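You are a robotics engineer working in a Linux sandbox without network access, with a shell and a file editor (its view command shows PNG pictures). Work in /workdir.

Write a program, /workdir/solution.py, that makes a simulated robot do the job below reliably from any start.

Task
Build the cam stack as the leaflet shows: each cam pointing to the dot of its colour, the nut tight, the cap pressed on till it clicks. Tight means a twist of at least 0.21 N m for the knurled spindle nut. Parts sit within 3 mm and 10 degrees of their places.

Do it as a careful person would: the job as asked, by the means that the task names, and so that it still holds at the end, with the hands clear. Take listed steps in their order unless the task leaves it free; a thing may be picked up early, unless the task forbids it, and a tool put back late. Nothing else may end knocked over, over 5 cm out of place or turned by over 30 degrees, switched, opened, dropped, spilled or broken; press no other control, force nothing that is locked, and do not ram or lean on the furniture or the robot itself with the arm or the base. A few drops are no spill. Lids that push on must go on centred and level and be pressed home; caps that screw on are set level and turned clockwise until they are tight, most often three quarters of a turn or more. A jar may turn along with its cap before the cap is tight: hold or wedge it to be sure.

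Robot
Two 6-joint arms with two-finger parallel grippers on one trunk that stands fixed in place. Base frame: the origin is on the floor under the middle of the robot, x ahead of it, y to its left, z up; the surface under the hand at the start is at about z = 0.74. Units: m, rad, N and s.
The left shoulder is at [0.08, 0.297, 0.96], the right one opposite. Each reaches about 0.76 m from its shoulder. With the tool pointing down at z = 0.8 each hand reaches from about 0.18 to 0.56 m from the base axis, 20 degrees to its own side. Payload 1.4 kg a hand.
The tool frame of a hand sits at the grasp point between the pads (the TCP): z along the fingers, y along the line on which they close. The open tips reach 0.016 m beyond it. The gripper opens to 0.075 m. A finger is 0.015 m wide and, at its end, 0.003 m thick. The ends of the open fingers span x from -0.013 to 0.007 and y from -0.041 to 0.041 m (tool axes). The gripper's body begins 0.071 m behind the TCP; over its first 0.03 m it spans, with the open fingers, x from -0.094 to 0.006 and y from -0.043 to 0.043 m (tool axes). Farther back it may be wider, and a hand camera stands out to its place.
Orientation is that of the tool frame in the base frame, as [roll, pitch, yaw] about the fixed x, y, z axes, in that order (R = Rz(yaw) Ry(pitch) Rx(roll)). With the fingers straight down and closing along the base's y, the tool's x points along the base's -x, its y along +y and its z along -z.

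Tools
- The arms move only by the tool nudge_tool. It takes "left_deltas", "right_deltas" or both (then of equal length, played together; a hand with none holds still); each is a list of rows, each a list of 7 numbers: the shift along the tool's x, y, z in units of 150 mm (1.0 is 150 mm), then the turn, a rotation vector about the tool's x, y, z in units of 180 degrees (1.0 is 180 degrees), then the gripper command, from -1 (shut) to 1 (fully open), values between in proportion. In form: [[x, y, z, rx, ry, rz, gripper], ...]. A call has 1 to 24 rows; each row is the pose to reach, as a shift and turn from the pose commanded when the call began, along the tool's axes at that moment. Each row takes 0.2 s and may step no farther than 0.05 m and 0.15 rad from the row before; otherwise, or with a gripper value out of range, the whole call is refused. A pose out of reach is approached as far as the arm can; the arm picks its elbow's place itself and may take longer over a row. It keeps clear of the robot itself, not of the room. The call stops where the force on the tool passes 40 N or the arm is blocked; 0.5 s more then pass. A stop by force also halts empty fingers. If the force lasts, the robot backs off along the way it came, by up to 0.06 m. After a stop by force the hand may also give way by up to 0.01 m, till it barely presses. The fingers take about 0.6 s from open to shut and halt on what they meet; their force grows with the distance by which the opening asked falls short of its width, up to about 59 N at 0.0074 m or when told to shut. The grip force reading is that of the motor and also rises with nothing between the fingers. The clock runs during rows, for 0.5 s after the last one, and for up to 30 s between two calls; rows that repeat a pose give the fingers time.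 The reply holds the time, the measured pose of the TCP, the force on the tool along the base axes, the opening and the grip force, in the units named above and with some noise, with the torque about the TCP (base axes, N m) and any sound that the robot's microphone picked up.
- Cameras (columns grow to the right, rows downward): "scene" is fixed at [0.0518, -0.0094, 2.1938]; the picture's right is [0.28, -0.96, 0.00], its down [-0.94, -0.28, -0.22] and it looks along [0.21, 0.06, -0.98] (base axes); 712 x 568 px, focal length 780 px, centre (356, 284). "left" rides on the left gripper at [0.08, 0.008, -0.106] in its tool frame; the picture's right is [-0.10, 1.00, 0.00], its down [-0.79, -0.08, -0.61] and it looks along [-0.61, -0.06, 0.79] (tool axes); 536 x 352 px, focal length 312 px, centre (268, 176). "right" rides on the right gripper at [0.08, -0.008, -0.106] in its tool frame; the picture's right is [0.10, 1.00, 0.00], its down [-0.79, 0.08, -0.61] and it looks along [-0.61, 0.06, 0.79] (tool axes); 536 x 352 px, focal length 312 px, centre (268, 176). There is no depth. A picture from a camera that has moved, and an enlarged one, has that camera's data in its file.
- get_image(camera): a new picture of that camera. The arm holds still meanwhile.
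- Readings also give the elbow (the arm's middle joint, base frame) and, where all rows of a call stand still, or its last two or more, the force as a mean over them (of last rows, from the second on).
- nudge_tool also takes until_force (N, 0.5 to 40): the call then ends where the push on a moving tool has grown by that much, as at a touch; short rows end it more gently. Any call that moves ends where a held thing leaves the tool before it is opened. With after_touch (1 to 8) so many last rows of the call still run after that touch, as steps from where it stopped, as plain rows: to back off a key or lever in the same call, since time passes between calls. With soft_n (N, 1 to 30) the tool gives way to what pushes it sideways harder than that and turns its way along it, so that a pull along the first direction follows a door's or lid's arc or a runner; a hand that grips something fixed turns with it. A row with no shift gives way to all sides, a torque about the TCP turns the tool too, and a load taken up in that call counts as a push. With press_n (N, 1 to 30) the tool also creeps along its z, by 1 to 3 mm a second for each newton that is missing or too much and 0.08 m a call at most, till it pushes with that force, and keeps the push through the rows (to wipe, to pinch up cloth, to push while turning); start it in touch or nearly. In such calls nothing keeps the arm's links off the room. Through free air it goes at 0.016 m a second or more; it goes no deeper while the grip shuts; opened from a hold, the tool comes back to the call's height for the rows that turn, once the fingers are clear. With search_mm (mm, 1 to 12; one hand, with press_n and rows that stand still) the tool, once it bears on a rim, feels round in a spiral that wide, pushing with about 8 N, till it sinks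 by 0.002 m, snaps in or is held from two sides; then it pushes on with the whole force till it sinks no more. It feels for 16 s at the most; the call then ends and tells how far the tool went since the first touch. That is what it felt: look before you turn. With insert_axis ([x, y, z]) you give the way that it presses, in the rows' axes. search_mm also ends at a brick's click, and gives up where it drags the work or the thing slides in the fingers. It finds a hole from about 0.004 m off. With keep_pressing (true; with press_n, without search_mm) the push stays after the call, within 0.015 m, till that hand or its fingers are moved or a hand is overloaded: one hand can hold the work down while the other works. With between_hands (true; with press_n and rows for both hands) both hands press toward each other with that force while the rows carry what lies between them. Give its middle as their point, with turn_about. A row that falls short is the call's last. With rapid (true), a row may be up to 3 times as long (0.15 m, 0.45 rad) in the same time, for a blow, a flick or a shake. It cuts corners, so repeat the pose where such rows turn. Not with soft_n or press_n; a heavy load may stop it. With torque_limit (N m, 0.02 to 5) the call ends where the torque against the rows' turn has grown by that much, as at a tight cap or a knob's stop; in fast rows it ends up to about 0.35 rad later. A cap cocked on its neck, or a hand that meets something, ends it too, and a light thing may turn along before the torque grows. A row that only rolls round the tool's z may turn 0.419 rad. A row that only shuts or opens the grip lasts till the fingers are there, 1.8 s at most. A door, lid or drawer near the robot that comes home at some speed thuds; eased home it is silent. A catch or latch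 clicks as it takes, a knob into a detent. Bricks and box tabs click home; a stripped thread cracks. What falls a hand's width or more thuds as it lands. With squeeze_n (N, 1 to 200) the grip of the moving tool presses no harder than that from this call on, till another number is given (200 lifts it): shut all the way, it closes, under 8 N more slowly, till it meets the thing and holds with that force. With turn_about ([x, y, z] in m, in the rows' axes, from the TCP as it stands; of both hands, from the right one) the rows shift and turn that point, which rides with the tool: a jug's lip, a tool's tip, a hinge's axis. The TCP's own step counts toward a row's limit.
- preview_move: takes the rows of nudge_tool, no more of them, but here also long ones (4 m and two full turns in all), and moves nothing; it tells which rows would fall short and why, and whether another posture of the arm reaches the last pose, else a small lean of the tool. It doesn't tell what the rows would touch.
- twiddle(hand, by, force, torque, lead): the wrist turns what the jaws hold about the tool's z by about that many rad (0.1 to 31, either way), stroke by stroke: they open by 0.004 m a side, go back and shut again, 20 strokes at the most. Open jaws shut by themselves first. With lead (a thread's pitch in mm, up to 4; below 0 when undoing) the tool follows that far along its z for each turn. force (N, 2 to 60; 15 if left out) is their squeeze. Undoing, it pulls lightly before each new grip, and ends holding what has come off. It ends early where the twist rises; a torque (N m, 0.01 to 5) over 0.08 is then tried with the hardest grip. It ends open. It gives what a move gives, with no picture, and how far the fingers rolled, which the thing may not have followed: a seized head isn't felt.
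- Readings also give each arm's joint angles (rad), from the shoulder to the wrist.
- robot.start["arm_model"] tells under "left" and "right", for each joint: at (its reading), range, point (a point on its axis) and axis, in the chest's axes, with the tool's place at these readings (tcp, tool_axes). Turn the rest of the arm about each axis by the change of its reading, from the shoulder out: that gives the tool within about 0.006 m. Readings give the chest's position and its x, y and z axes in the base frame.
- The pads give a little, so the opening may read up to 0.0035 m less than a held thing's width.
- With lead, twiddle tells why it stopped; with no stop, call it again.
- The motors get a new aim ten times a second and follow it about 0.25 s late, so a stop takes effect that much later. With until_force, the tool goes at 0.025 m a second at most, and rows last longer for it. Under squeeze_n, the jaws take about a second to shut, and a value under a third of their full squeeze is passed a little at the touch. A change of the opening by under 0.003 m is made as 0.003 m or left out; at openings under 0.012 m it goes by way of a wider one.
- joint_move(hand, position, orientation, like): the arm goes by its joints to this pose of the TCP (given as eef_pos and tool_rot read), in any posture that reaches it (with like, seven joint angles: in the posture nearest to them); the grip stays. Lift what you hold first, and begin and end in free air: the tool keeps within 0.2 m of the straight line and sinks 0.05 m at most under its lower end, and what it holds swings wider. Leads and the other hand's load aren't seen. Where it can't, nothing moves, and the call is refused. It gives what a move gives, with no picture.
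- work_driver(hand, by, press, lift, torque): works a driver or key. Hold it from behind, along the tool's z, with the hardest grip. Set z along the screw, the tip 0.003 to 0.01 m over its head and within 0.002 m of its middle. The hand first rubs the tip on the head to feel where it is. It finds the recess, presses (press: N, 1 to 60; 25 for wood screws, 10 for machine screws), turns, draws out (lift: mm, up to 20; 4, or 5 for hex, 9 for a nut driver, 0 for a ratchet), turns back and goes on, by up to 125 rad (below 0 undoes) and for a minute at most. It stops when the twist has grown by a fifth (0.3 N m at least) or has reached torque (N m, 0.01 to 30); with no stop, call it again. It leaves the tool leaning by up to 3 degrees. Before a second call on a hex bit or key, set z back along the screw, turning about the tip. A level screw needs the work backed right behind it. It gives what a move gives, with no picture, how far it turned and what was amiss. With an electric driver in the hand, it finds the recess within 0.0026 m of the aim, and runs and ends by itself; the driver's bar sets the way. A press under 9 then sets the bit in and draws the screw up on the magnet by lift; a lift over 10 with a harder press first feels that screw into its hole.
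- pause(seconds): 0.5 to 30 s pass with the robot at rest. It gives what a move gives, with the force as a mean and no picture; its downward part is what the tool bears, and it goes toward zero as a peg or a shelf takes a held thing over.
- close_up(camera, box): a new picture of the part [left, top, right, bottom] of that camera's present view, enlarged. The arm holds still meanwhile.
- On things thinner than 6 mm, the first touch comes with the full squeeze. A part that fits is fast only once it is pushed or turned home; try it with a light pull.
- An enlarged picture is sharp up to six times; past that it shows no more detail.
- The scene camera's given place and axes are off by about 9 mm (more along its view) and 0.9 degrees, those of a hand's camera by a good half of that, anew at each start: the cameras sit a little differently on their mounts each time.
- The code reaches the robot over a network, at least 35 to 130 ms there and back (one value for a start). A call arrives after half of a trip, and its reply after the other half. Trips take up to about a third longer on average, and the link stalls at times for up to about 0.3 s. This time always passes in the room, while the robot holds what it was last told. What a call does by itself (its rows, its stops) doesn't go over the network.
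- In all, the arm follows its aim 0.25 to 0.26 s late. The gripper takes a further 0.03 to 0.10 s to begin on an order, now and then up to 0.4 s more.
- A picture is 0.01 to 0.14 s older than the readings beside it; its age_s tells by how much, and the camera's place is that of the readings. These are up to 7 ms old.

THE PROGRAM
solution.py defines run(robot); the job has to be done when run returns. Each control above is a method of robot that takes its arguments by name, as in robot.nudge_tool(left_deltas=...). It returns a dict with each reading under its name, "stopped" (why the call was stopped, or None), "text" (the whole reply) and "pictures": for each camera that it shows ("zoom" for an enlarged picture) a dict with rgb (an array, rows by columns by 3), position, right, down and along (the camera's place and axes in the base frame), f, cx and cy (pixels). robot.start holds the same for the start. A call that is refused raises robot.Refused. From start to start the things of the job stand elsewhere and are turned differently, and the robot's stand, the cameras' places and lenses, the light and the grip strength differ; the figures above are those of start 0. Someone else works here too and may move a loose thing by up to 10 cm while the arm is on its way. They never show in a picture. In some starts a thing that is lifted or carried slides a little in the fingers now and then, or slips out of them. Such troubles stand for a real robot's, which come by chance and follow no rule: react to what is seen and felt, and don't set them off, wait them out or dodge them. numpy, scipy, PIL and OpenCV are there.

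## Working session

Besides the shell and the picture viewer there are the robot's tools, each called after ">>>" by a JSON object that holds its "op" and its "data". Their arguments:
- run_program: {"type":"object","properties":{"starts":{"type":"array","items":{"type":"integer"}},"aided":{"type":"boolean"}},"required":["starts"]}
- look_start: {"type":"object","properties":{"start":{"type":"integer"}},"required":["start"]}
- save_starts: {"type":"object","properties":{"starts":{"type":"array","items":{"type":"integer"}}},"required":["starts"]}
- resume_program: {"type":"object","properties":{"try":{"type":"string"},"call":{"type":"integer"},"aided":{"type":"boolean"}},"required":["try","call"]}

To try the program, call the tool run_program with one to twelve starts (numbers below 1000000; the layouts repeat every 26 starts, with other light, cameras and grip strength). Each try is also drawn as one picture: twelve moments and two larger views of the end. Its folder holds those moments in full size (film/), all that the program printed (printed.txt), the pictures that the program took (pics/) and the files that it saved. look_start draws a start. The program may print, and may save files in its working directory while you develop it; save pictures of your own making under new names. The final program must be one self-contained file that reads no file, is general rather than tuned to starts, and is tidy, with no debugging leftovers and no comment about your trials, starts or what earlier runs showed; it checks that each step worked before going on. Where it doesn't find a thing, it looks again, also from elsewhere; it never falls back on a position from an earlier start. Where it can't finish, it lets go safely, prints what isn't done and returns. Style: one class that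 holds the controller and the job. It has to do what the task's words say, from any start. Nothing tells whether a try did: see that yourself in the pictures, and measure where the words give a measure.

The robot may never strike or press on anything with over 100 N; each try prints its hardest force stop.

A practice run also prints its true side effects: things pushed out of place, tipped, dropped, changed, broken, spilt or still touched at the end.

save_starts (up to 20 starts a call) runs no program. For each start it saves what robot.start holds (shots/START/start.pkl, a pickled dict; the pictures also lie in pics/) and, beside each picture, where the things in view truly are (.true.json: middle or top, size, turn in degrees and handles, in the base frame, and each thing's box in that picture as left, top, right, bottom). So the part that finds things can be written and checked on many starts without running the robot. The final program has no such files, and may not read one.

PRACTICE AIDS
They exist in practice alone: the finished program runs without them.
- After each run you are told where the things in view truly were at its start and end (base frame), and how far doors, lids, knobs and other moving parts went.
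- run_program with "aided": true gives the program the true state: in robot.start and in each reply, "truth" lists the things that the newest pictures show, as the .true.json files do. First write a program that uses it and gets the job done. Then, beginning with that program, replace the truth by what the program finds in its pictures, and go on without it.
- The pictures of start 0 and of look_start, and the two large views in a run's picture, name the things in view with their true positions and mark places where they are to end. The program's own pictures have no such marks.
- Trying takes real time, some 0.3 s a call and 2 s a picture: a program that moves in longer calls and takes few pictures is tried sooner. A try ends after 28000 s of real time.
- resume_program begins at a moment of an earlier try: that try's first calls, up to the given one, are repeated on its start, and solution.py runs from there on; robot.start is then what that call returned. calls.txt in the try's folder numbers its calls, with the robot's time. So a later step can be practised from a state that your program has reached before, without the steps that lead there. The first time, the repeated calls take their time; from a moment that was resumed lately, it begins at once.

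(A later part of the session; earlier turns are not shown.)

```bash
cd /workdir/dev; cat m1.py v1.py
```

```text
    # -------------------------------------------------------------- kinematics

    def make_arm(self, name, sign, first):
        start = self.robot.start
        limits = np.delete(start['arm_model'][name]['range'], 2, axis=0)
        limits[2, 0] = STRAIGHT_ELBOW
        arm = Record(name=name, sign=sign, limits=limits, slot=first + np.arange(18), opening=OPEN, held=None, push=0, lean=0,
                     camera=self.make_view(start['pictures'][name], None), cast=np.zeros(2),
                     mount=inverse(self.read_tool(start, name)) @ self.read_camera(start['pictures'][name]))
        self.read(arm, start)
        arm.aim = arm.joints.copy()
        return arm

    @staticmethod
    def read_tool(reply, name):
        return frame(reply[name + '_eef_pos'], Rotation.from_euler('xyz', reply[name + '_tool_rot']).as_matrix())

    @staticmethod
    def read_camera(picture):
        left, _, right = np.linalg.svd(np.c_[picture['right'], picture['down'], picture['along']])
        return frame(picture['position'], left @ right)

    def read(self, arm, reply):
        arm.joints = np.delete(reply[arm.name + '_joint angles'], 2)
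        arm.width = reply[arm.name + '_gripper_width']
        self.sharpen(arm, self.read_tool(reply, arm.name))

    def sharpen(self, arm, tool):
        """Brings the joint readings into line with a finer reading of the tool's pose."""
        weights = np.array([5, 5, 5, 1, 1, 1])
        pose, axes, points = self.chain(arm, arm.joints)
        rates = self.rates(axes, points, pose[:3, 3]) * weights[:, None]
        arm.joints = arm.joints + np.linalg.solve(rates.T @ rates + 0.003 * np.eye(6), rates.T @ (gap(tool, pose) * weights))

    @staticmethod
    def chain(arm, joints):
        """The tool's pose at these joint angles, with the direction of each joint's axis and a point on it."""
        side = arm.sign
        turret = rot_z(-side * joints[0])
        upper = turret @ rot_y(joints[1])
        fore = upper @ rot_y(joints[2] - np.pi / 2)
        wrist = fore @ rot_y(joints[3] - np.pi / 2)
        palm = wrist @ rot_x(side * (joints[4] - np.pi / 2))
        tool = palm @ rot_z(side * joints[5]) @ DOWN
        points = np.cumsum([SHOULDER * [1, side, 1], turret @ TURRET, upper @ UPPER_ARM, fore @ FOREARM, wrist @ WRIST, np.zeros(3)], axis=0)
        axes = np.array([-side * UP, turret[:, 1], turret[:, 1], turret[:, 1], side * wrist[:, 0], side * palm[:, 2]])
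        return frame(points[-1] + tool @ HAND, tool), axes, points

    @staticmethod
    def rates(axes, points, place):
        """How a frame at the place shifts and turns for a turn about each axis."""
        return np.r_[np.cross(axes, place - points).T, axes.T]

    def bias(self, arm):
        return self.errors[arm.slot[:6]] + self.errors[arm.slot[6:12]]

    def tool(self, arm, joints=None):
        """The tool's true pose, as far as the arm's errors are known."""
        return self.chain(arm, (arm.joints if joints is None else joints) + self.bias(arm))[0]

    def lens(self, arm):
        """The camera's true pose in the tool frame."""
        return moved(arm.mount, self.errors[arm.slot[12:]])

    def solve(self, arm, pose, margin=0.04):
        """The joint readings that put the tool at the pose, or None if that is out of reach."""
        side = arm.sign
        centre = pose[:3, 3] - pose[:3, :3] @ HAND - SHOULDER * [1, side, 1]
        heading = np.arctan2(centre[1], centre[0])
        turn = rot_z(-heading) @ pose[:3, :3] @ DOWN
        pitch = np.arctan2(turn[0, 2], turn[2, 2])
        ahead, _, above = rot_z(-heading) @ centre - rot_y(pitch) @ WRIST - TURRET
        upper, fore = UPPER_ARM[2], np.linalg.norm(FOREARM)
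        fold = (ahead ** 2 + above ** 2 - upper ** 2 - fore ** 2) / (2 * upper * fore)
        if abs(fold) > 1:
            return None
        fold = np.arccos(fold)
        shoulder = np.arctan2(ahead, above) - np.arctan2(fore * np.sin(fold), upper + fore * np.cos(fold))
        elbow = fold + np.arctan2(FOREARM[2], FOREARM[0])
        joints = np.array([-side * heading, shoulder, elbow, pitch + np.pi - shoulder - elbow,
                           np.pi / 2 - side * np.arcsin(np.clip(turn[1, 2], -1, 1)), side * np.arctan2(turn[1, 0], turn[1, 1])])
        joints -= self.bias(arm)
        return joints if self.room(arm, joints) > margin else None

    @staticmethod
    def stretch(joints):
        """Grows from 1 as the elbow straightens; there the hand strays from its readings, the more so the faster it goes."""
        return 1 / np.sin(np.clip(joints[2] - np.arctan2(FOREARM[2], FOREARM[0]), 0.1, np.pi / 2))

    @staticmethod
    def room(arm, joints):
        return min((joints - arm.limits[:, 0]).min(), (arm.limits[:, 1] - joints).min())

    # ------------------------------------------------------------------ motion

    def command(self, control, **arguments):
        reply = getattr(self.robot, control)(**arguments)
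        for arm in self.arms:
            self.read(arm, reply)
        self.sounds += ''.join(line for line in reply['text'].splitlines() if line.startswith('heard'))
        return reply

    def drive(self, arm, aims, **options):
        """Sends joint aims to the motors, one to a row. Tells whether they all ran."""
        steps, last = [], arm.aim
        for aim in aims:
            step = gap(self.chain(arm, aim)[0], self.chain(arm, last)[0])
            count = int(max(np.linalg.norm(step[:3]) / 0.045, np.linalg.norm(step[3:]) / 0.135)) + 1
            steps.extend(np.linspace(last, aim, count + 1)[1:])
            last = aim
        for batch in np.array_split(steps, (len(steps) + 21) // 22):
            back = inverse(self.chain(arm, arm.aim)[0])
            shifts = [back @ self.chain(arm, aim)[0] for aim in batch]
            rows = [[*(s[:3, 3] / 0.15).tolist(), *(spin_of(s[:3, :3]) / np.pi).tolist(), float(2 * arm.opening / OPEN - 1)] for s in shifts]
            self.reply = self.command('nudge_tool', **{arm.name + '_deltas': rows}, **options)
            if self.reply['stopped'] or 'out of reach' in self.reply['text'] and np.abs(arm.joints - batch[-1]).max() > 0.05:
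                arm.aim, arm.push = arm.joints.copy(), 0
                return False
            arm.aim = batch[-1]
        return True

    def follow(self, arm, path, pace=0.035, free=True, **options):
        """Goes through the joint positions; each aim leads its joint by what friction holds that joint back."""
        path = np.vstack([arm.joints, path])
        poses = [self.chain(arm, joints)[0] for joints in path]
        steps = np.array([gap(b, a) for a, b in zip(poses, poses[1:])])
        effort = np.maximum(np.linalg.norm(steps[:, :3], axis=1), np.linalg.norm(steps[:, 3:], axis=1) * 0.27) / pace
        along = np.r_[0, np.cumsum(np.maximum(effort, np.abs(np.diff(self.stretch(path.T))) / 0.12) + 1e-9)]
        count = int(along[-1] + 2.5)
        speed = np.minimum(np.minimum(np.arange(count) + 1, count - np.arange(count)) * 0.4 - 0.1, 1)
        lag = arm.aim - arm.joints - self.flex(arm, arm.joints, arm.push)
        held, aims, way, lead = path[0].copy(), [], np.zeros(6), np.zeros(6)
        for mark in np.cumsum(speed) / speed.sum() * along[-1]:
            joints = np.array([np.interp(mark, along, column) for column in path.T])
            moving = np.abs(joints - held) > np.where((joints - held) * way > 0, 0, 0.4 * LEAST_STEP)
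            turning = moving & ((joints - held) * way <= 0)
            taut = free & (way == 0) & (np.abs(lag * np.sign(joints - held) / DEAD_BAND - 1.3) < 0.6)
            way[moving], held[moving] = np.sign(joints - held)[moving], joints[moving]
            lead[turning] = np.where(taut, lag, way * DEAD_BAND)[turning]
            aims.append(held + lead + self.flex(arm, held, arm.push))
        done = self.drive(arm, aims + aims[-1:], **options)
        self.loosen(arm, np.abs(path[-1] - path[0]).max())
        if done and free and not arm.push:
            arm.aim = arm.aim + 0.4 * np.abs(way) * np.clip(arm.joints + way * DEAD_BAND - arm.aim, -0.03, 0.03)
        return done

    def flex(self, arm, joints, force):
        """How far the soft joints give while the pads push straight down with the force."""
        pose, axes, points = self.chain(arm, joints + self.bias(arm))
        return -force * self.rates(axes, points, apply(pose, PAD))[2] / STIFFNESS

    def press(self, arm, force):
        """Eases the downward push of the hand to this force, and keeps it there."""
        change = self.flex(arm, arm.joints, force - arm.push)
        count, arm.push = int(abs(force - arm.push) / 4) + 2, force
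        return self.drive(arm, arm.aim + np.outer(np.linspace(0, 1, count + 1)[1:], change))

    def line(self, arm, target, joints=None):
        """Joint positions along the straight way to the target, or None if it leaves the arm's reach."""
        start = self.tool(arm, joints)
        step = gap(target, start)
        count = int(max(np.linalg.norm(step[:3]) / 0.01, np.linalg.norm(step[3:]) / 0.05)) + 1
        path = [self.solve(arm, moved(start, step * share), 0.0) for share in np.linspace(0, 1, count + 1)[1:]]
        return None if any(joints is None for joints in path) else path

    def glide(self, arm, target, pace=0.02, **options):
        path = self.line(arm, target)
        if path is None:
            raise Trouble('a straight move leaves the reach of the %s arm' % arm.name)
        return self.follow(arm, path, pace, **options)

    def trim(self, arm, target, point, allowed, tries=4):
        """Brings a point on the tool within the allowed errors, moving only those joints that do it most exactly."""
        for _ in range(tries):
            pose, axes, points = self.chain(arm, arm.joints + self.bias(arm))
            error = gap(target @ frame(point), pose @ frame(point)) / allowed
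            if np.abs(error).max() < 1:
                return True
            rates = self.rates(axes, points, apply(pose, point)) / allowed[:, None]
            best, least = None, error @ error
            for chosen in itertools.product((0, 1), repeat=6):
                part = rates * chosen
                step = np.linalg.solve(part.T @ part + np.eye(6), part.T @ error)
                step = np.sign(step) * np.maximum(np.abs(step), LEAST_STEP) * chosen
                slack = 1 - np.clip(np.sign(step) * (arm.aim - arm.joints) / DEAD_BAND, -1, 1)
                cost = np.sum((error - rates @ step) ** 2) + np.sum((part * SCATTER * (0.7 + 0.4 * slack)) ** 2)
                if cost < least and self.room(arm, arm.joints + step) > 0.025:
                    best, least = step, cost
            if best is None or not best.any():
                break
            self.follow(arm, [arm.joints + best], 0.01)
        return False

    def set_grip(self, arm, opening, **options):
        arm.opening = min(opening, OPEN)
        self.drive(arm, [arm.aim] * 3, **options)
    # ------------------------------------------------------------------ shapes

    @staticmethod
    def lathe(profile, angles=None, closed=True, spacing=1.0, faint=()):
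        """Edge samples of a body given by loops (radius, height) in mm; a radius may vary with the angle."""
        angles = np.arange(72) * 5 * DEG if angles is None else angles
        loops = np.array([np.c_[r * np.cos(angles), r * np.sin(angles), np.full(len(angles), z)] for r, z in profile])
        ahead = np.roll(loops, -1, axis=1)
        normals = unit(np.cross(np.roll(ahead, -1, axis=0) - loops, np.roll(loops, -1, axis=0) - ahead))
        rows = []
        for k in range(len(loops)):
            if closed or 0 < k < len(loops) - 1:
                length = np.linalg.norm(ahead[k] - loops[k], axis=1)
                rows.append(np.c_[(loops[k] + ahead[k]) / 2, unit(ahead[k] - loops[k]), normals[k - 1], normals[k],
                                  length, np.full(len(angles), 0.3 if k in faint else 1.0)])
            rise = loops[(k + 1) % len(loops)] - loops[k]
            if (closed or k < len(loops) - 1) and abs(rise[0, 2]) > 1.2:
                count = int(np.ceil(abs(rise[0, 2]) / spacing))
                for share in (np.arange(count) + 0.5) / count:
                    rows.append(np.c_[loops[k] + share * rise, unit(rise), np.roll(normals[k], 1, axis=0), normals[k],
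                                      np.linalg.norm(rise, axis=1) / count, np.ones(len(angles))])
        return np.vstack(rows)

    @staticmethod
    def shape(edges, slabs):
        """A shape from edge samples and from solid slabs (bottom, top, inner radius, outer radius), all in mm."""
        creased = np.einsum('ij,ij->i', edges[:, 6:9], edges[:, 9:12]) < np.cos(25 * DEG)
        slabs = [(z0 * MM, z1 * MM, np.broadcast_to(r0, 360) * MM, np.broadcast_to(r1, 360) * MM)
                 for z0, z1, r0, r1 in slabs]
        points = edges[:, :3] * MM
        middle = (points.min(axis=0) + points.max(axis=0)) / 2
        return Record(points=points, tangents=edges[:, 3:6], left=edges[:, 6:9], right=edges[:, 9:12],
                      length=edges[:, 12] * MM, trust=edges[:, 13], creased=creased, slabs=slabs,
                      middle=middle, span=np.linalg.norm(points - middle, axis=1).max())

    @staticmethod
    def hexagon(flats, angles):
        return flats / 2 / np.cos(angles % (60 * DEG) - 30 * DEG)

    @staticmethod
    def teardrop(base, nose, tip, angles):
        """Radius of the hull of a circle at the origin and a smaller one whose far side lies at tip."""
        normals = np.arange(1440) * 0.25 * DEG
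        support = np.maximum(base, (tip - nose) * np.cos(normals) + nose)
        return (support / np.maximum(np.cos(angles[:, None] - normals), 1e-6)).min(axis=1)

    @staticmethod
    def hidden(points, eye, bodies):
        """Which points are screened from the eye by one of the (shape, pose) bodies."""
        blocked = np.zeros(len(points), bool)
        for shape, pose in bodies:
            back = inverse(pose)
            start = apply(back, points)
            way = unit(apply(back, eye) - start)
            rate = np.where(np.abs(way[:, 2]) < 1e-6, 1e-6, way[:, 2])
            level = np.maximum(np.einsum('ij,ij->i', way[:, :2], way[:, :2]), 1e-9)
            nearest = -np.einsum('ij,ij->i', start[:, :2], way[:, :2]) / level
            miss = np.linalg.norm(start[:, :2] + nearest[:, None] * way[:, :2], axis=1)
            for bottom, top, inner, outer in shape.slabs:
                half = np.sqrt(np.maximum(outer.max() ** 2 - miss ** 2, 0) / level)
                a, b = (bottom - start[:, 2]) / rate, (top - start[:, 2]) / rate
                enter = np.maximum(np.maximum(np.minimum(a, b), nearest - half), 0.3 * MM)
                leave = np.minimum(np.maximum(a, b), nearest + half)
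                rays = np.flatnonzero((leave > enter) & ~blocked)
                steps = enter[rays, None] + (leave - enter)[rays, None] * np.linspace(0.01, 0.99, 9)
                x = start[rays, 0, None] + steps * way[rays, 0, None]
                y = start[rays, 1, None] + steps * way[rays, 1, None]
                sector, radius = np.rint(np.arctan2(y, x) / DEG).astype(int) % 360, np.hypot(x, y)
                blocked[rays] = ((radius > inner[sector]) & (radius < outer[sector])).any(axis=1)
        return blocked

    def visible(self, shape, pose, eye, others=()):
        """Indices of the edge samples that show from the eye, and whether each lies on an outline."""
        towards = apply(inverse(pose), eye) - shape.points
        left = np.einsum('ij,ij->i', shape.left, towards) > 0
        right = np.einsum('ij,ij->i', shape.right, towards) > 0
        index = np.flatnonzero((left != right) | (left & shape.creased))
        index = index[~self.hidden(apply(pose, shape.points[index]), eye, [(shape, pose), *others])]
        return index, (left != right)[index]

    # ---------------------------------------------------------------- pictures

    @staticmethod
    def make_view(picture, pose):
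        """A picture with the pose of its camera (columns: right, down, along, position)."""
        rgb = np.asarray(picture['rgb'])
        return Record(rgb=rgb, smooth=cv2.GaussianBlur(rgb.astype(np.float32), (0, 0), 0.8), pose=pose, f=picture['f'],
                      centre=np.array([picture['cx'], picture['cy']]) - 0.5, size=np.array(rgb.shape[1::-1]),
                      free=np.ones(rgb.shape[:2], bool))

    @staticmethod
    def project(view, points):
        local = apply(inverse(view.pose), points)
        return view.centre + view.f * local[..., :2] / np.maximum(local[..., 2:], 1e-3)

    @staticmethod
    def ray(view, pixels):
        flat = (np.asarray(pixels, float) - view.centre) / view.f
        return unit(np.concatenate([flat, np.ones_like(flat[..., :1])], axis=-1)) @ view.pose[:3, :3].T

    def on_plane(self, view, pixels, height):
        way = self.ray(view, pixels)
        return view.pose[:3, 3] + way * (height - view.pose[2, 3]) / np.minimum(way[..., 2:], -1e-3)

    def outline(self, view, shape, pose, index):
        """Pixels, unit normals, pixel lengths and pose Jacobians of edge samples, and which are in free view."""
        points = apply(pose, shape.points[index])
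        local = apply(inverse(view.pose), points)
        depth = np.maximum(local[:, 2:], 1e-3)
        flat = local[:, :2] / depth
        pixels = view.centre + view.f * flat
        tangent = shape.tangents[index] @ (view.pose[:3, :3].T @ pose[:3, :3]).T
        tangent = view.f * (tangent[:, :2] - flat * tangent[:, 2:]) / depth
        normals = unit(tangent[:, ::-1] * [1, -1])
        pull = (view.f * np.c_[normals, -(normals * flat).sum(axis=1)] / depth) @ view.pose[:3, :3].T
        inside = ((pixels > 3) & (pixels < view.size - 4)).all(axis=1) & (local[:, 2] > 0.02)
        inside[inside] = view.free[pixels[inside, 1].astype(int), pixels[inside, 0].astype(int)]
        return (pixels, normals, np.linalg.norm(tangent, axis=1) * shape.length[index],
                np.c_[pull, np.cross(points - pose[:3, 3], pull)], inside)

    @staticmethod
    def contrast(view, pixels, normals, span):
        """Colour contrast across edges, at whole-pixel offsets from -span to span along their normals."""
        offsets = np.arange(-span - 1, span + 2)
        line = (pixels[:, None] + offsets[:, None] * normals[:, None]).astype(np.float32)
        side = (normals[:, None, ::-1] * [1.5, -1.5]).astype(np.float32)
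        colour = sum(cv2.remap(view.smooth, line + k * side, None, cv2.INTER_LINEAR, borderMode=cv2.BORDER_REPLICATE)
                     for k in (-1, 0, 1)) / 3
        change = colour[:, 2:] - colour[:, :-2]
        grey = change.mean(axis=2)
        hue = ((change - grey[..., None]) ** 2).sum(axis=2)
        return np.sqrt(grey ** 2 + hue) / (colour.mean(axis=(1, 2))[:, None] + 30)

    def edge_offsets(self, view, pixels, normals, sigma):
        """Offset and strength of the likeliest edge near each sample."""
        span = int(2.5 * sigma) + 2
        level = self.contrast(view, pixels, normals, span)
        low, mid, high = level[:, :-2], level[:, 1:-1], level[:, 2:]
        place = np.arange(-span + 1, span) + np.clip(0.5 * (high - low) / np.maximum(2 * mid - low - high, 1e-6), -1, 1)
        strength = np.where((mid >= low) & (mid > high), mid ** 2 / (mid ** 2 + 0.04 ** 2), 0)
        best = np.argmax(strength * np.sqrt(mid) * np.exp(-0.5 * (place / sigma) ** 2), axis=1)
        rows = np.arange(len(pixels))
        return place[rows, best], strength[rows, best]

    def fit(self, views, shape, pose, sigmas=(8, 5, 3, 2, 1.5, 1.2), others=(), prior=None):
        """Draws the shape's edges onto the pictures' edges. prior is a pose with the inverse covariance of its error."""
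        found = Record(pose=pose, score=0.0, seen=0.0, info=np.zeros((6, 6)))
        for sigma in sigmas:
            sets = []
            shown = {}
            for view in views:
                eye = view.pose[:3, 3]
                if eye.tobytes() not in shown:
                    shown[eye.tobytes()] = self.visible(shape, pose, eye, others)
                index, rim = shown[eye.tobytes()]
                pixels, normals, length, jacobian, inside = self.outline(view, shape, pose, index)
                if inside.sum() > 5:
                    offset, strength = self.edge_offsets(view, pixels[inside], normals[inside], sigma)
                    weight = np.minimum(length, 5) * np.where(rim, 1, 0.6 * shape.trust[index])
                    sets.append(np.c_[jacobian[inside], offset, strength, weight[inside], normals[inside]])
                    found.seen = max(found.seen if len(sets) > 1 else 0, length[inside].sum() / length.sum())
            if not sets:
                return Record(pose=pose, score=0.0, seen=0.0, info=np.zeros((6, 6)))
            data = np.vstack(sets)
            jacobian, offset, strength, weight = data[:, :6], data[:, 6], data[:, 7], data[:, 8]
            damping = np.diag([1 / 0.01 ** 2] * 3 + [1 / 0.3 ** 2] * 3)
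            step = np.zeros(6)
            for scale in (sigma, 0.7 * sigma, 0.5 * sigma, 0.5 * sigma):
                trust = weight * strength / (1 + ((offset - jacobian @ step) / scale) ** 2) ** 2 / (10 * sigma ** 2)
                found.info = (jacobian.T * trust) @ jacobian
                system, push = found.info + damping, jacobian.T @ (trust * offset)
                if prior is not None:
                    system, push = system + prior[1], push + prior[1] @ gap(prior[0], pose)
                step = np.linalg.solve(system, push)
            pose = found.pose = moved(pose, step)
            hits = strength * np.exp(-0.5 * ((offset - jacobian @ step) / 1.0) ** 2)
            ways = weight[:, None] * (data[:, 9:] @ WAYS) ** 2 + 1e-9
            found.score = (hits @ ways / ways.sum(axis=0)).min()
        return found
```

```bash
cd /workdir/dev; cat shapes.py v2.py
```

```text
    def cam_shape(self):
        angles = np.unique(np.r_[0:360:5, 1:10:2, 351:360:2]) * DEG
        every = np.arange(360) * DEG
        rim, hole, mouth = self.teardrop(18, 5, 31, angles), self.hexagon(14.3, angles), self.hexagon(16.3, angles)
        edges = self.lathe([(rim, -4.45), (rim, 4.45), (mouth, 4.45), (hole, 3.45), (hole, -3.45), (mouth, -4.45)], angles)
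        return self.shape(edges, [(-4.35, 4.35, self.hexagon(16.5, every), self.teardrop(17.8, 4.8, 30.8, every)),
                                  (-3.45, 3.45, self.hexagon(14.5, every), 17)])

    def tube_shape(self, outer, inner, half, ease=0.5, bevel=0.8):
        edges = self.lathe([(outer - ease, -half), (outer, ease - half), (outer, half - ease), (outer - ease, half),
                            (inner + bevel, half), (inner, half - bevel), (inner, bevel - half), (inner + bevel, -half)])
        return self.shape(edges, [(0.1 - half, half - 0.1, inner + bevel + 0.1, outer - ease - 0.1),
                                  (bevel - half, half - bevel, inner + 0.1, outer - 0.1)])

    def nut_shape(self):
        edges = self.lathe([(10, -7.5), (10, -2.4), (14.9, -2.4), (15.7, -1.6), (15.7, 6.7), (14.9, 7.5), (5.95, 7.5),
                            (5.15, 6.7), (5.15, -6.7), (5.95, -7.5)], faint=(3, 4))
        return self.shape(edges, [(-2.3, 7.4, 6.05, 14.8), (-1.6, 6.7, 5.25, 15.6), (-7.4, -2.2, 5.95, 9.9)])

    def cap_shape(self):
        edges = self.lathe([(0.01, 1), (4.05, 1), (4.05, -10.2), (4.85, -11), (11, -11), (11, -5.2), (14.1, -3.7),
                            (14.7, -3), (14.7, 8.3), (12.4, 11), (0.01, 11)], closed=False, faint=(6, 7, 8))
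        return self.shape(edges, [(-10.9, -5, 4.85, 10.9), (-5.2, 10.9, -1, 10.9), (-3, 8.3, -1, 14.6)])

    def stand_shape(self):
        angles = np.arange(72) * 5 * DEG
        six = self.hexagon(13.92, angles)
        deck, step, shoulder, thread, top = np.array([DECK, STEP, HEX_TOP, THREAD_TOP, PIN_TOP]) / MM
        edges = [self.lathe([(1, 2), (53.5, 2), (53.5, deck - 1.2), (52.3, deck), (1, deck)], np.arange(180) * 2 * DEG, False, 2, (2, 3)),
                 self.lathe([(20, deck + 0.3), (11.7, deck + 0.3), (11.7, step), (1, step)], angles, False, 2),
                 self.lathe([(11.7, step), (six, step), (six, shoulder - 2), (6.15, shoulder), (4.92, shoulder), (4.92, thread),
                             (3.97, thread + 0.01), (3.97, top - 1.3), (2.67, top), (0.01, top)], angles, False, 2, (2, 3, 4, 5, 6))]
        for centre in DOT_PLACES / MM:
            dot = self.lathe([(7.5, deck - 1), (7.5, deck), (0.01, deck)], angles[::2], False)
            dot[:, :2] += centre[:2]
            dot[:, 6:9] = -UP
            edges.append(dot)
        return self.shape(np.vstack(edges), [(0.1, deck - 1.2, -1, 53.4), (deck - 1, step - 0.1, -1, 11.6),
                                             (step, shoulder - 2, -1, self.hexagon(13.6, np.arange(360) * DEG)),
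                                             (shoulder - 2, thread, -1, 4.8), (thread, top - 1.3, -1, 3.85)])

    @staticmethod
    def strokes(corners, left, right, spacing):
        """Edge samples along the straight lines between corners, with the normals of the faces that meet there."""
        rows = []
        for a, b in zip(corners, corners[1:]):
            count = int(np.linalg.norm(b - a) / spacing) + 1
            rows += [np.r_[a + (b - a) * (k + 0.5) / count, unit(b - a), left, right, np.linalg.norm(b - a) / count, 1] for k in range(count)]
        return rows

    def board_shape(self):
        corners = np.array([[1, 1, 0], [-1, 1, 0], [-1, -1, 0], [1, -1, 0], [1, 1, 0]]) * BOARD / MM
        rows = [self.strokes([a + level * UP * BOARD / MM, b + level * UP * BOARD / MM], unit(a + b), level * UP, 4)
                for a, b in zip(corners, corners[1:]) for level in (-1, 1)]
        return self.shape(np.vstack(rows), [])

    def finger_shape(self):
        sides = [(FINGER + [0, OPEN / 2, 0]) * [1, side, 1] / MM for side in (1, -1)]
        return self.shape(np.vstack([self.strokes(corners, [1, 0, 0], [-1, 0, 0], 1) for corners in sides]), [])
    @staticmethod
    def edge_maps(image):
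        """For eight directions of the normal, how clearly an edge runs at each pixel."""
        image = cv2.GaussianBlur(image.astype(np.float32), (0, 0), 0.6)
        light = cv2.blur(image.mean(axis=2), (7, 7)) + 30
        slopes = []
        for order in ((1, 0), (0, 1)):
            slope = cv2.Sobel(image, cv2.CV_32F, *order) / 4
            grey = slope.mean(axis=2, keepdims=True)
            slopes.append(np.concatenate([grey, slope - grey], axis=2) / light[..., None])
        xx, xy, yy = (slopes[0] ** 2).sum(axis=2), (slopes[0] * slopes[1]).sum(axis=2), (slopes[1] ** 2).sum(axis=2)
        across = [np.sqrt(np.maximum(np.cos(a) ** 2 * xx + np.sin(2 * a) * xy + np.sin(a) ** 2 * yy, 0))
                  for a in np.arange(8) * np.pi / 8]
        maps = []
        for k in range(8):
            clear = np.maximum(across[k] - across[k - 4], 0).astype(np.float32)
            facing = (clear / (across[k] + 1e-6)).astype(np.float32)
            level = clear ** 2 / (clear ** 2 + 0.06 ** 2) * facing
            maps.append(cv2.GaussianBlur(level, (0, 0), 0.8))
        return np.array(maps)

    @staticmethod
    def slide(maps, pixels, normals, span):
        """The mean edge response of a set of samples for every shift up to span pixels."""
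        size = 2 * span + 1
        windows = np.lib.stride_tricks.sliding_window_view(maps, (size, size), axis=(1, 2))
        corner = np.clip(np.rint(pixels).astype(int) - span, 0, np.array(windows.shape[2:0:-1]) - 1)
        bins = np.rint(np.arctan2(normals[..., 1], normals[..., 0]) * 8 / np.pi).astype(int) % 8
        return windows[bins, corner[..., 1], corner[..., 0]].mean(axis=-3)


    def make_templates(self, shape, views):
        """The shape's edges as seen from each (elevation, azimuth), turned in the picture in steps of ten degrees."""
        turns, points, normals, lengths = [], [], [], []
        for polar, azimuth in views:
            rotation = rot_x(np.pi - polar * DEG) @ rot_z(-azimuth * DEG)
            index, rim = self.visible(shape, frame([0, 0, 0.3] - rotation @ shape.middle, rotation), np.zeros(3))
            tangents = (shape.tangents[index] @ rotation.T)[:, :2]
            weight = np.cumsum(np.linalg.norm(tangents, axis=1) * shape.length[index] * np.where(rim, 1, 0.6 * shape.trust[index]))
            chosen = np.searchsorted(weight, (np.arange(56) + 0.5) / 56 * weight[-1])
            for roll in np.arange(36) * 10 * DEG:
                turns.append(rot_z(roll) @ rotation)
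                points.append(((shape.points[index[chosen]] - shape.middle) @ turns[-1].T)[:, :2])
                normals.append(tangents[chosen] @ rot_z(roll + np.pi / 2)[:2, :2].T)
                lengths.append(weight[-1])
        return Record(turns=np.array(turns), points=np.array(points), normals=np.array(normals),
                      merit=(np.array(lengths) / max(lengths)) ** 0.3)

    def patch(self, view, point, scale, half):
        """The view as a camera turned straight at the point would show it, at scale pixels to the metre."""
        eye = view.pose[:3, 3]
        pose = frame(eye, turn_onto(view.pose[:3, 2], point - eye) @ view.pose[:3, :3])
        aimed = Record(pose=pose, f=scale * np.linalg.norm(point - eye), centre=np.array([half, half]))
        pixels = self.project(view, eye + self.ray(aimed, np.dstack(np.mgrid[:2 * half + 1, :2 * half + 1][::-1]))).astype(np.float32)
        source = cv2.GaussianBlur(view.rgb, (0, 0), max(0.4 * view.f / aimed.f, 0.3))
        rgb = cv2.remap(source, pixels, None, cv2.INTER_LINEAR, borderMode=cv2.BORDER_REPLICATE)
        result = self.make_view(dict(rgb=rgb, f=aimed.f, cx=half + 0.5, cy=half + 0.5), pose)
        result.free = cv2.remap(view.free.astype(np.uint8), pixels, None, cv2.INTER_NEAREST) > 0
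        return result

    @staticmethod
    def steadiness(pose):
        """Most parts lie level or stand on edge; a leaning one is less likely."""
        lean = np.arccos(min(abs(pose[2, 2]), 1))
        return 0.72 + 0.28 * np.exp(-(min(lean, np.pi / 2 - lean) / (12 * DEG)) ** 4)

    def search(self, view, kind, point, slack=0.007, lying=True):
        """The best fit of a kind of part near the point, whichever way it may be turned."""
        scale = 26 / kind.shape.span
        span = int(slack * scale) + 1
        patch = self.patch(view, point, scale, 32 + span)
        maps = np.array([cv2.dilate(level, np.ones((2, 2))) for level in self.edge_maps(patch.rgb)])
        maps = np.where(cv2.erode(patch.free.astype(np.uint8), np.ones((5, 5))), maps, np.float32(0.15))
        stock = kind.templates
        pixels = stock.points * scale + patch.centre + 0.5
        scores = np.concatenate([self.slide(maps, pixels[k:k + 200], stock.normals[k:k + 200], span) for k in range(0, len(pixels), 200)])
        scores = scores.reshape(len(pixels), -1)
        merit = scores.max(axis=1) * stock.merit
        turns = patch.pose[:3, :3] @ stock.turns
        level = np.abs(turns[:, 2, 2]) > np.cos(13 * DEG)
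        fits = []
        for attempt in range(5):
            k = np.argmax(merit * level if attempt == 0 else merit)
            shift = np.array(np.unravel_index(scores[k].argmax(), (2 * span + 1,) * 2))[::-1] - span
            middle = patch.pose[:3, 3] + self.ray(patch, patch.centre + shift) * patch.f / scale
            pose = frame(middle - turns[k] @ kind.shape.middle, turns[k])
            fits.append(self.fit([patch], kind.shape, pose, (2, 1.5, 1.2), prior=(pose, ROUGH_PRIOR)))
            fits[-1].merit = stock.merit[k]
            same = turns[:, :, 2] @ turns[k, :, 2]
            same = np.abs(same) if kind.flips else same
            same = np.minimum(same, turns[:, :, 0] @ turns[k, :, 0]) if kind.keyed else same
            merit = np.where(same > np.cos(18 * DEG), 0, merit)
        ratio = max(view.f / patch.f, 1)
        fits.sort(key=lambda found: -found.score * found.merit * self.steadiness(found.pose) ** lying)
        way = unit(point - view.pose[:3, 3])
        axis = fits[0].pose[:3, 2]
        mirrored = moved(fits[0].pose, np.r_[0, 0, 0, spin_of(turn_onto(axis, axis - 2 * (axis @ way) * way))])
        if abs(axis @ way) < 0.4:
            fits[2] = Record(pose=mirrored, merit=fits[0].merit)
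        finer = []
        for rough in fits[:3]:
            finer.append(self.fit([view], kind.shape, rough.pose, (1.5 * ratio, ratio, 1.5, 1.2), prior=(rough.pose, ROUGH_PRIOR)))
            finer[-1].merit = rough.merit * self.steadiness(finer[-1].pose) ** lying
        return max(finer, key=lambda found: found.score * found.merit)

    def make_kinds(self):
        """Each kind of part: its radius, half its height, the band of its side that is gripped, and its symmetry."""
        half_globe = [(polar, 0) for polar in (0, 14, 27, 39, 50, 60, 70, 80, 89)]
        globe = half_globe + [(180 - polar, 0) for polar, _ in half_globe]
        every_side = [(polar, azimuth) for polar, _ in half_globe
                      for azimuth in np.linspace(0, 360, int(1 + 17 * np.sin(polar * DEG)), endpoint=False)]
        kinds = {}
        for name, shape, radius, half, band, views in (
                ('cam', self.cam_shape(), 0.018, 0.0045, (-0.0045, 0.0045), every_side),
                ('ring', self.tube_shape(12, 8.2, 4.5), 0.012, 0.0045, (-0.0045, 0.0045), half_globe),
                ('sleeve', self.tube_shape(9, 4.25, 7), 0.009, 0.007, (-0.007, 0.007), half_globe),
                ('nut', self.nut_shape(), 0.016, 0.0075, (-0.0025, 0.0075), globe),
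                ('cap', self.cap_shape(), 0.015, 0.011, (-0.003, 0.0085), globe)):
            kinds[name] = Record(name=name, shape=shape, radius=radius, half=half, band=band, keyed=name == 'cam',
                                 flips=views is not globe, templates=self.make_templates(shape, views))
        return kinds
```

```bash
cd /workdir/dev; cat v3.py
```

```text
    # ------------------------------------------------------------- calibration

    @property
    def stand(self):
        return frame([*self.errors[-3:-1], TABLE], rot_z(self.errors[-1]))

    def forget(self, indices, spread):
        """Lets these errors be found anew."""
        self.doubt[indices, :] = self.doubt[:, indices] = 0
        self.doubt[indices, indices] = np.square(spread)

    def jostle(self, turn):
        """Allows for the hand having shifted the stand a little and turned it by about so much."""
        self.doubt[[-3, -2, -1], [-3, -2, -1]] += np.square([0.02 * turn, 0.02 * turn, turn])

    def loosen(self, arm, turned):
        """What is known of the joints' play fades as they turn."""
        play, kept = arm.slot[6:12], np.exp(-turned)
        self.errors[play] *= kept
        self.doubt[play, :] *= kept
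        self.doubt[:, play] *= kept
        self.doubt[play, play] += (1 - kept ** 2) * PLAY ** 2

    def sensitivity(self, view, place, target):
        """How the errors shift a thing seen at the place against the stand, the table or the fingers."""
        arm = view.arm
        tool, axes, points = self.chain(arm, view.joints + self.bias(arm))
        rates = np.zeros((6, len(self.errors)))
        rates[:3, arm.slot[12:15]] = tool[:3, :3]
        rates[:, arm.slot[15:]] = self.rates(tool[:3, :3].T, view.pose[:3, 3], place)
        if target != 'fingers':
            rates[:, arm.slot[:12]] = np.tile(self.rates(axes, points, place), 2)
        if target == 'stand':
            rates[[0, 1, 5], [-3, -2, -1]] = -1
        return rates

    def learn(self, views, found, target, expected=None, loose=np.zeros(6)):
        """Updates the arm's errors from a fit whose true pose is known but for the loose directions."""
        view = views[0]
        local = inverse(view.pose) @ found.pose
        sight = np.r_[found.pose[:3, 3] - view.pose[:3, 3], 0, 0, 0]
        noise = np.linalg.inv(found.info + np.eye(6)) + np.diag(FIT_NOISE ** 2 + loose ** 2) + np.outer(sight, sight) * 0.004 ** 2
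        before = self.errors.copy()
        for _ in range(3):
            seen = self.refresh(view).pose @ local
            rates = self.sensitivity(view, seen[:3, 3], target)
            surprise = gap(self.stand if target == 'stand' else expected, seen) + rates @ (self.errors - before)
            weight = np.linalg.inv(rates @ self.doubt @ rates.T + noise)
            gain = self.doubt @ rates.T @ weight
            self.errors = before + gain @ surprise
        agrees = surprise @ weight @ surprise < 50
        if agrees:
            self.doubt = self.doubt - gain @ rates @ self.doubt
            self.doubt = (self.doubt + self.doubt.T) / 2
        else:
            self.errors = before
        for view in views:
            found.pose = self.refresh(view).pose @ local
        return agrees

    def refresh(self, view):
        view.pose = self.tool(view.arm, view.joints) @ self.lens(view.arm)
        return view

    def look(self, arm, points=None, pad=12):
        """A new picture from the hand, enlarged around the points if any are given."""
        if points is None:
            picture = self.robot.get_image(camera=arm.name)['pictures'][arm.name]
        else:
            arm.camera.pose, size = self.tool(arm) @ self.lens(arm), arm.camera.size
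            pixels = np.clip(self.project(arm.camera, points), 0, size)
            half = np.clip((np.ptp(pixels, axis=0) / 2 + pad) / size, 0.1, 0.5).max() * size
            middle = np.clip((pixels.min(axis=0) + pixels.max(axis=0)) / 2, half, size - half)
            box = np.rint(np.r_[middle - half, middle + half]).astype(int).tolist()
            picture = self.robot.close_up(camera=arm.name, box=box)['pictures']['zoom']
        self.sharpen(arm, self.read_camera(picture) @ inverse(arm.mount))
        view = self.make_view(picture, None)
        view.arm, view.joints, view.width = arm, arm.joints, arm.width
        self.mask_hand(self.refresh(view))
        if points is None:
            tints = self.chroma(view.smooth)[view.free & (view.smooth.mean(axis=2) > 60)]
            tints = tints[(tints[:, 1] > 0.09) & (np.abs(tints[:, 0]) < 0.4)]
            if len(tints) > 5000:
                arm.cast = np.median(tints, axis=0) - TABLE_TINT
        return view

    def mask_hand(self, view):
        """Marks the pixels that the hand itself covers."""
        root = np.array([[7.2, 27, -52], [7.2, 27, -75], [7.2, 0.3, -75], [-70, 0.3, -55]]) * MM
        faces = [np.r_[root[1::-1], FINGER[:7], root[2:3]], np.r_[root[2:3], FINGER[6:], root[3:]]]
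        faces = [(face + [0, view.width / 2, 0]) * [1, side, 1] for face in faces for side in (1, -1)]
        faces.append(np.array([[8, 60, -60], [8, -60, -60], [8, -60, -85], [8, 60, -85]]) * MM)
        mask = np.zeros(view.free.shape, np.uint8)
        for face in faces:
            corners = np.rint(self.project(view, apply(self.tool(view.arm, view.joints), face))).astype(np.int32)
            cv2.fillPoly(mask, [corners], 1)
            cv2.polylines(mask, [corners], True, 1, int(view.f / 80) + 2)
        view.free = mask == 0

    def calibrate_camera(self, arm, views):
        """Finds where the camera sits on the hand from the open fingers' outline, which all the views share."""
        last, shape = self.refresh(views[-1]), self.finger_shape()
        picture = dict(rgb=np.mean([view.rgb for view in views], axis=0), f=last.f, cx=last.centre[0] + 0.5, cy=last.centre[1] + 0.5)
        blend, tool = self.make_view(picture, last.pose), self.tool(arm, last.joints)
        blend.arm, blend.joints = arm, last.joints
        maps, options = self.edge_maps(blend.rgb), []
        for offset in itertools.product(np.arange(-15, 16, 5) * MM, repeat=3):
            pose = tool @ frame(offset)
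            scores = self.slide(maps, *self.outline(blend, shape, pose, np.arange(len(shape.points)))[:2], 7)
            shift = np.array(np.unravel_index(scores.argmax(), scores.shape))[::-1] - 7
            options.append((scores.max(), moved(pose, np.r_[blend.pose[:3, :2] @ shift * 0.125 / blend.f, 0, 0, 0])))
        belief = np.diag([0.008 ** -2] * 3 + [0.01 ** -2] * 3)
        found = self.fit([blend], shape, max(options, key=lambda option: option[0])[1], (5, 4, 3, 2, 1.5, 1.2), prior=(tool, belief))
        if found.score < 0.5 or not self.learn([blend], found, 'fingers', tool):
            raise Trouble('the %s camera does not show its fingers' % arm.name)
        for view in views:
            self.mask_hand(self.refresh(view))

    # ---------------------------------------------------------------- the stand

    @staticmethod
    def chroma(colours):
        level = np.log(colours + 8)
        return np.stack([0.866 * (level[..., 0] - level[..., 2]), level[..., 1] - (level[..., 0] + level[..., 2]) / 2], axis=-1)

    def from_above(self, view, image, places, height):
        """The image's values at places on a level plane; zero where the view doesn't show them."""
        pixels = self.project(view, np.dstack([places, np.full(places.shape[:2], height)])).astype(np.float32)
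        return cv2.remap((image * view.free).astype(np.float32), np.clip(pixels, -9, 9999), None, cv2.INTER_LINEAR)

    def spot_stand(self, view):
        """Looks all over a view for the stand's ring of dots."""
        places = np.dstack(np.mgrid[0.15:0.8:CELL / 2, -0.45:0.45:CELL / 2])
        tint = self.chroma(view.smooth) - view.arm.cast
        maps = []
        for name in DOTS:
            if name == 'white':
                like = 0.5 * np.log(view.smooth.min(axis=2) + 8) - 1.9
            else:
                turned = tint @ rot_z(HUES[name])[:2, :2]
                like = turned[..., 0] - 2 * np.abs(turned[..., 1])
            like = self.from_above(view, np.maximum(like, 0), places, TABLE + DECK)
            maps.append(np.maximum(cv2.GaussianBlur(like, (0, 0), 2) - 1.3 * cv2.blur(like, (13, 13)), 0))
        wide = [cv2.dilate(level / (level + 0.05), np.ones((4, 4))) for level in maps]
        options = []
        for yaw in np.arange(0, 360, 8) * DEG:
            offsets = np.rint(DOT_PLACES @ rot_z(yaw).T / (CELL / 2)).astype(int)[:, :2]
            total = sum(np.roll(level, -offset, (0, 1)) for level, offset in zip(wide, offsets))[30:-30, 30:-30]
            options.append((total.max(), np.unravel_index(total.argmax(), total.shape) + offsets + 30))
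        total, cells = max(options, key=lambda option: option[0])
        if total < 2:
            return None
        spots, weights = [], []
        for level, (row, column) in zip(maps, cells):
            window = np.s_[row - 5:row + 6, column - 5:column + 6]
            spots.append(np.average(places[window].reshape(-1, 2), axis=0, weights=level[window].ravel() ** 2 + 1e-12) @ [1, 1j])
            weights.append(level[window].max() / (level[window].max() + 0.05) + 1e-3)
        turn, centre = np.polyfit(DOT_PLACES[:, :2] @ [1, 1j], spots, 1, w=np.square(weights))
        deck = view.pose[:3, 3] + ([centre.real, centre.imag, TABLE + DECK] - view.pose[:3, 3]) / abs(turn)
        pose = frame(deck - DECK * UP, rot_z(np.angle(turn)))
        return self.fit([view], self.assembly, pose, (5, 5, 4, 3, 2, 1.5), self.screens(view.arm), (pose, 4 * ROUGH_PRIOR))

    def screens(self, arm):
        """What hides some of the stand: the part in the hand, or the one last put on the spindle."""
        if arm.held is not None:
            return [(arm.held.kind.shape, self.tool(arm) @ arm.held.grasp)]
        return [(self.seat()[0].shape, self.stand @ self.seat()[1])] if self.unchecked else []

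    def look_at_stand(self, arm, pose):
        rim = [[x * STAND_RADIUS, y * STAND_RADIUS, DECK] for x, y in ((1, 0), (0, 1), (-1, 0), (0, -1))]
        return self.look(arm, apply(pose, rim + [[0, 0, PIN_TOP + 0.005]]))

    def track_stand(self, views, pose=None):
        """Fits the stand near where it is thought to be and learns from it. Tells whether it was there."""
        rates = self.sensitivity(views[0], self.stand[:3, 3], 'stand')
        belief = np.linalg.inv(4 * (rates @ self.doubt @ rates.T + np.diag(FIT_NOISE ** 2)))
        prior = (self.stand, belief) if pose is None else (pose, ROUGH_PRIOR)
        found = self.fit(views, self.assembly, prior[0], (8, 5, 3, 2, 1.5, 1.2), self.screens(views[0].arm), prior)
        if found.score < 0.42:
            return False
        if self.learn(views, found, 'stand'):
            return True
        errors, doubt = self.errors.copy(), self.doubt.copy()
        self.errors[-3:] = *found.pose[:2, 3], heading(found.pose[:3, 0])
        self.forget([-3, -2, -1], [0.05, 0.05, 0.3])
        if self.learn(views, found, 'stand'):
            return True
        self.errors, self.doubt = errors, doubt
        return False

    def sight_stand(self, arm, view=None):
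        """Searches the hand's whole view for the stand."""
        found = self.spot_stand(view or self.look(arm))
        return found is not None and found.score > 0.3 and self.track_stand([self.look_at_stand(arm, found.pose)], found.pose)

    # ---------------------------------------------------------------- the table

    def map_table(self, views):
        """Finds the boards, and which cells of the table are bare."""
        greens = [np.clip(((self.chroma(view.smooth) - view.arm.cast)[..., 1] - 0.09) / 0.04, -1, 1) for view in views]
        evidence = np.clip(sum(self.from_above(view, green, GRID, TABLE + BOARD[2]) for view, green in zip(views, greens)), -1, 1)
        lit = [view.smooth[..., 1] > 0.4 * np.median(view.smooth[..., 1][view.free & (green > 0)]) for view, green in zip(views, greens)]
        votes = np.array([self.from_above(view, np.where(shown, green, -1), GRID, TABLE) for view, green, shown in zip(views, greens, lit)])
        self.bare = np.where(votes > 0, 2 * votes, votes).sum(axis=0) > 0.5
        offsets = np.dstack(np.mgrid[-48:49, -48:49]) * CELL
        yaws = np.arange(0, 180, 4) * DEG
        scores = []
        for yaw in yaws:
            outside = (np.abs(offsets @ rot_z(yaw)[:2, :2]) - BOARD[:2]).max(axis=2)
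            border, inside = (outside > 0) & (outside < 0.025), outside < 0
            scores.append(cv2.filter2D(evidence, -1, border / border.sum() - inside / inside.sum(), borderType=cv2.BORDER_CONSTANT))
        scores, self.boards = np.array(scores), []
        while scores.max() > 1.0 and len(self.boards) < 2:
            k, row, column = np.unravel_index(scores.argmax(), scores.shape)
            pose = frame([*GRID[row, column], TABLE + BOARD[2]], rot_z(yaws[k]))
            belief = np.diag(np.array([0.02, 0.02, 1e-4, 1e-4, 1e-4, 0.1]) ** -2)
            self.boards.append(self.fit(views, self.board_shape(), pose, (6, 4, 3, 2), prior=(pose, belief)).pose)
            scores[:, np.linalg.norm(GRID - GRID[row, column], axis=2) < 0.18] = 0

    def silhouette(self, view, points, grow=0):
        mask = np.zeros(view.free.shape, np.uint8)
        hull = cv2.convexHull(np.rint(np.clip(self.project(view, points), -9999, 9999)).astype(np.int32))
        cv2.fillPoly(mask, [hull], 1)
        if grow:
            cv2.polylines(mask, [hull], True, int(grow > 0), 2 * abs(grow) + 1)
        return mask > 0

    def blobs(self, view):
        """Spots that stand out from the table and the boards by their colour, or merely by being dark."""
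        tint, light = self.chroma(view.smooth) - view.arm.cast, view.smooth.mean(axis=2)
        vivid = np.hypot(tint[..., 0] - 0.04, tint[..., 1] - np.clip(tint[..., 1], 0, 0.2)) > 0.11 + 3 / light
        on_board, near_board = np.zeros((2, *light.shape), bool)
        for board in self.boards:
            corners = apply(board, np.array(list(itertools.product((1, -1), repeat=3))) * BOARD)
            on_board |= self.silhouette(view, corners[::2], -3)
            near_board |= self.silhouette(view, corners, 3)
        free = view.free.copy()
        for share in np.arange(0, 1, 0.2):
            layer = self.assembly.points[np.abs(self.assembly.points[:, 2] / PIN_TOP - share - 0.1) < 0.12]
            free &= ~self.silhouette(view, apply(self.stand, layer), 3)
        bright, dark = np.zeros((2, *light.shape), bool)
        for region in (on_board & free, ~near_board & free):
            plain = (region & ~vivid).astype(np.float32)
            usual = cv2.blur(light * plain, (45, 45)) / (cv2.blur(plain, (45, 45)) + 1e-4)
            bright |= region & (light > np.where(near_board | (tint[..., 1] > 0.07), 1.3, 1.0) * usual + 8)
            dark |= region & (light < 0.75 * usual - 2)
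        ground = near_board | ((tint[..., 1] > 0.09) & ~vivid)
        whole = cv2.erode(view.free.astype(np.uint8), np.ones((5, 5)), borderValue=0) > 0
        spots = []
        for mask, merely_dark in (((vivid & free) | bright, False), (dark, True)):
            mask = cv2.morphologyEx(mask.astype(np.uint8), cv2.MORPH_CLOSE, np.ones((3, 3)))
            _, labels, stats, _ = cv2.connectedComponentsWithStats(mask)
            for k in np.flatnonzero(stats[1:, 4] > 12) + 1:
                left, top, width, height, area = stats[k]
                point = self.on_plane(view, [left + (width - 1) / 2, top + (height - 1) / 2], TABLE + 0.016)
                scale = (point - view.pose[:3, 3]) @ view.pose[:3, 2] / view.f
                box = np.s_[max(top - 7, 0):top + height + 7, max(left - 7, 0):left + width + 7]
                pixels, size = np.nonzero(labels == k), max(width, height) * scale
                if (0.009 < size < 0.1 and area * scale ** 2 > 25e-6 and whole[pixels].all()
                        and ground[box][(labels[box] != k) & free[box]].mean() > 0.6
                        and min(np.linalg.norm(point[:2] - SHOULDER[:2] * [1, side]) for side in (1, -1)) < 0.7):
                    spots.append(Record(view=view, point=point, size=size, dark=merely_dark, pixels=pixels))
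        return spots

    def support(self, place):
        """The height of the table or board at the place."""
        over = any((np.abs(apply(inverse(board), place)[:2]) < BOARD[:2]).all() for board in self.boards)
        return TABLE + 2 * BOARD[2] * over

    def set_down(self, view, kind, pose):
        """The pose shifted along the line of sight until the part rests on the table or on a board."""
        sight, lowest = unit(pose[:3, 3] - view.pose[:3, 3]), apply(pose, kind.shape.points)[:, 2].min()
        options = []
        for height in (TABLE, TABLE + 2 * BOARD[2]):
            shift = sight * (height - lowest) / min(sight[2], -0.1)
            options.append((np.linalg.norm(shift) + (self.support(pose[:3, 3] + shift) != height), shift))
        return moved(pose, np.r_[min(options, key=lambda option: option[0])[1], 0, 0, 0])

    def identify(self, view, point, names, slack, pixels=None):
        """A part near the point in the view, as each of the named kinds would best explain it."""
        guesses = {}
        for name in names:
            kind = self.kinds[name]
            found = self.search(view, kind, point, slack)
            pose = self.set_down(view, kind, found.pose)
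            afloat = np.linalg.norm(pose[:3, 3] - found.pose[:3, 3]) / np.linalg.norm(point - view.pose[:3, 3])
            covered = 1 if pixels is None else self.silhouette(view, apply(found.pose, kind.shape.points), 1)[pixels].mean()
            tint = self.tint_of(view, kind, found.pose)
            merit = found.merit * found.score * found.seen ** 2 * covered * np.exp(-(afloat / 0.2) ** 2) * self.colour_match(name, tint)
            guesses[name] = Record(kind=kind, pose=pose, merit=merit, tint=tint, found=found)
        best = max(guesses.values(), key=lambda guess: guess.merit * guess.kind.shape.span ** 0.25)
        return Record(**vars(best), guesses=guesses)

    @staticmethod
    def colour_match(name, tint):
        """How well a tint suits a colour of cam or a kind of part, from 0 to 1."""
        strength = np.linalg.norm(tint)
        if name in ('white', 'cap'):
            return 1 / (1 + (strength / 0.22) ** 4)
        if name in HUES:
            return np.exp(-(wrap(heading(tint) - HUES[name]) / (35 * DEG)) ** 2) / (1 + (0.2 / (strength + 1e-6)) ** 4)
        return 1.0

    def tint_of(self, view, kind, pose):
        """The colour of the more vivid of the surfaces that a part shows."""
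        points = kind.shape.points[self.visible(kind.shape, pose, view.pose[:3, 3])[0]]
        points = points[np.linalg.norm(points[:, :2], axis=1) > 0.9 * kind.radius] * [0.8, 0.8, 1]
        pixels = np.clip(np.rint(self.project(view, apply(pose, points))).astype(int), 0, view.size - 1)
        colours = view.smooth[pixels[:, 1], pixels[:, 0]]
        tints = self.chroma(colours[colours.max(axis=1) >= 0.6 * np.percentile(colours.max(axis=1), 80)]) - view.arm.cast
        strength = np.linalg.norm(tints, axis=1)
        return np.median(tints[strength >= np.percentile(strength, 30)], axis=0)

    @staticmethod
    def middle(part):
        return apply(part.pose, part.kind.shape.middle)

    def note_part(self, part):
        """Enters a part in the list, in place of whatever was thought to lie there."""
        self.parts = [other for other in self.parts if not self.overlap(part, other)] + [part]

    def overlap(self, part, other):
        return np.linalg.norm((self.middle(part) - self.middle(other))[:2]) < 0.75 * (part.kind.shape.span + other.kind.shape.span)

    def list_parts(self, views):
        """Notes the loose parts that the views show, each from the view that shows it best."""
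        spots = [spot for view in views for spot in self.blobs(view)]
        parts, kept = [], []
        for spot in sorted(spots, key=lambda spot: spot.dark + np.linalg.norm(spot.point - spot.view.pose[:3, 3]) - 2 * spot.size):
            sight = unit(spot.point - spot.view.pose[:3, 3])
            near = [part.merit for part in parts if np.linalg.norm(np.cross(self.middle(part) - spot.point, sight)) < part.kind.shape.span + 0.003]
            if sum(near) < (0.4 if spot.dark else 0.7):
                names = ['cap'] if spot.dark else ['ring', 'sleeve', 'nut'] + ['cam'] * int(spot.size > 0.022)
                parts.append(self.identify(spot.view, spot.point, names, 0.013 if spot.dark or spot.size > 0.06 else 0.008, spot.pixels))
        for part in sorted(parts, key=lambda part: -part.merit):
            if part.merit > 0.3 and not any(self.overlap(part, other) for other in kept):
                kept.append(part)
                self.note_part(part)

    def allot(self):
        """For each step that is still to do, the listed part that best suits it, or None."""
        names = ORDER[len(self.stacked):]
        suits = np.zeros((len(names), len(self.parts)))
        for (row, name), (column, part) in itertools.product(enumerate(names), enumerate(self.parts)):
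            guess = part.guesses.get('cam' if name in DOTS else name)
            if guess is not None:
                suits[row, column] = guess.merit * (self.colour_match(name, guess.tint) if name in DOTS else 1)
        allotted = [None] * len(names)
        for row, column in zip(*linear_sum_assignment(-suits)):
            if suits[row, column] > 0.2:
                allotted[row] = part = self.parts[column]
                vars(part).update(vars(part.guesses['cam' if names[row] in DOTS else names[row]]))
        return allotted
```

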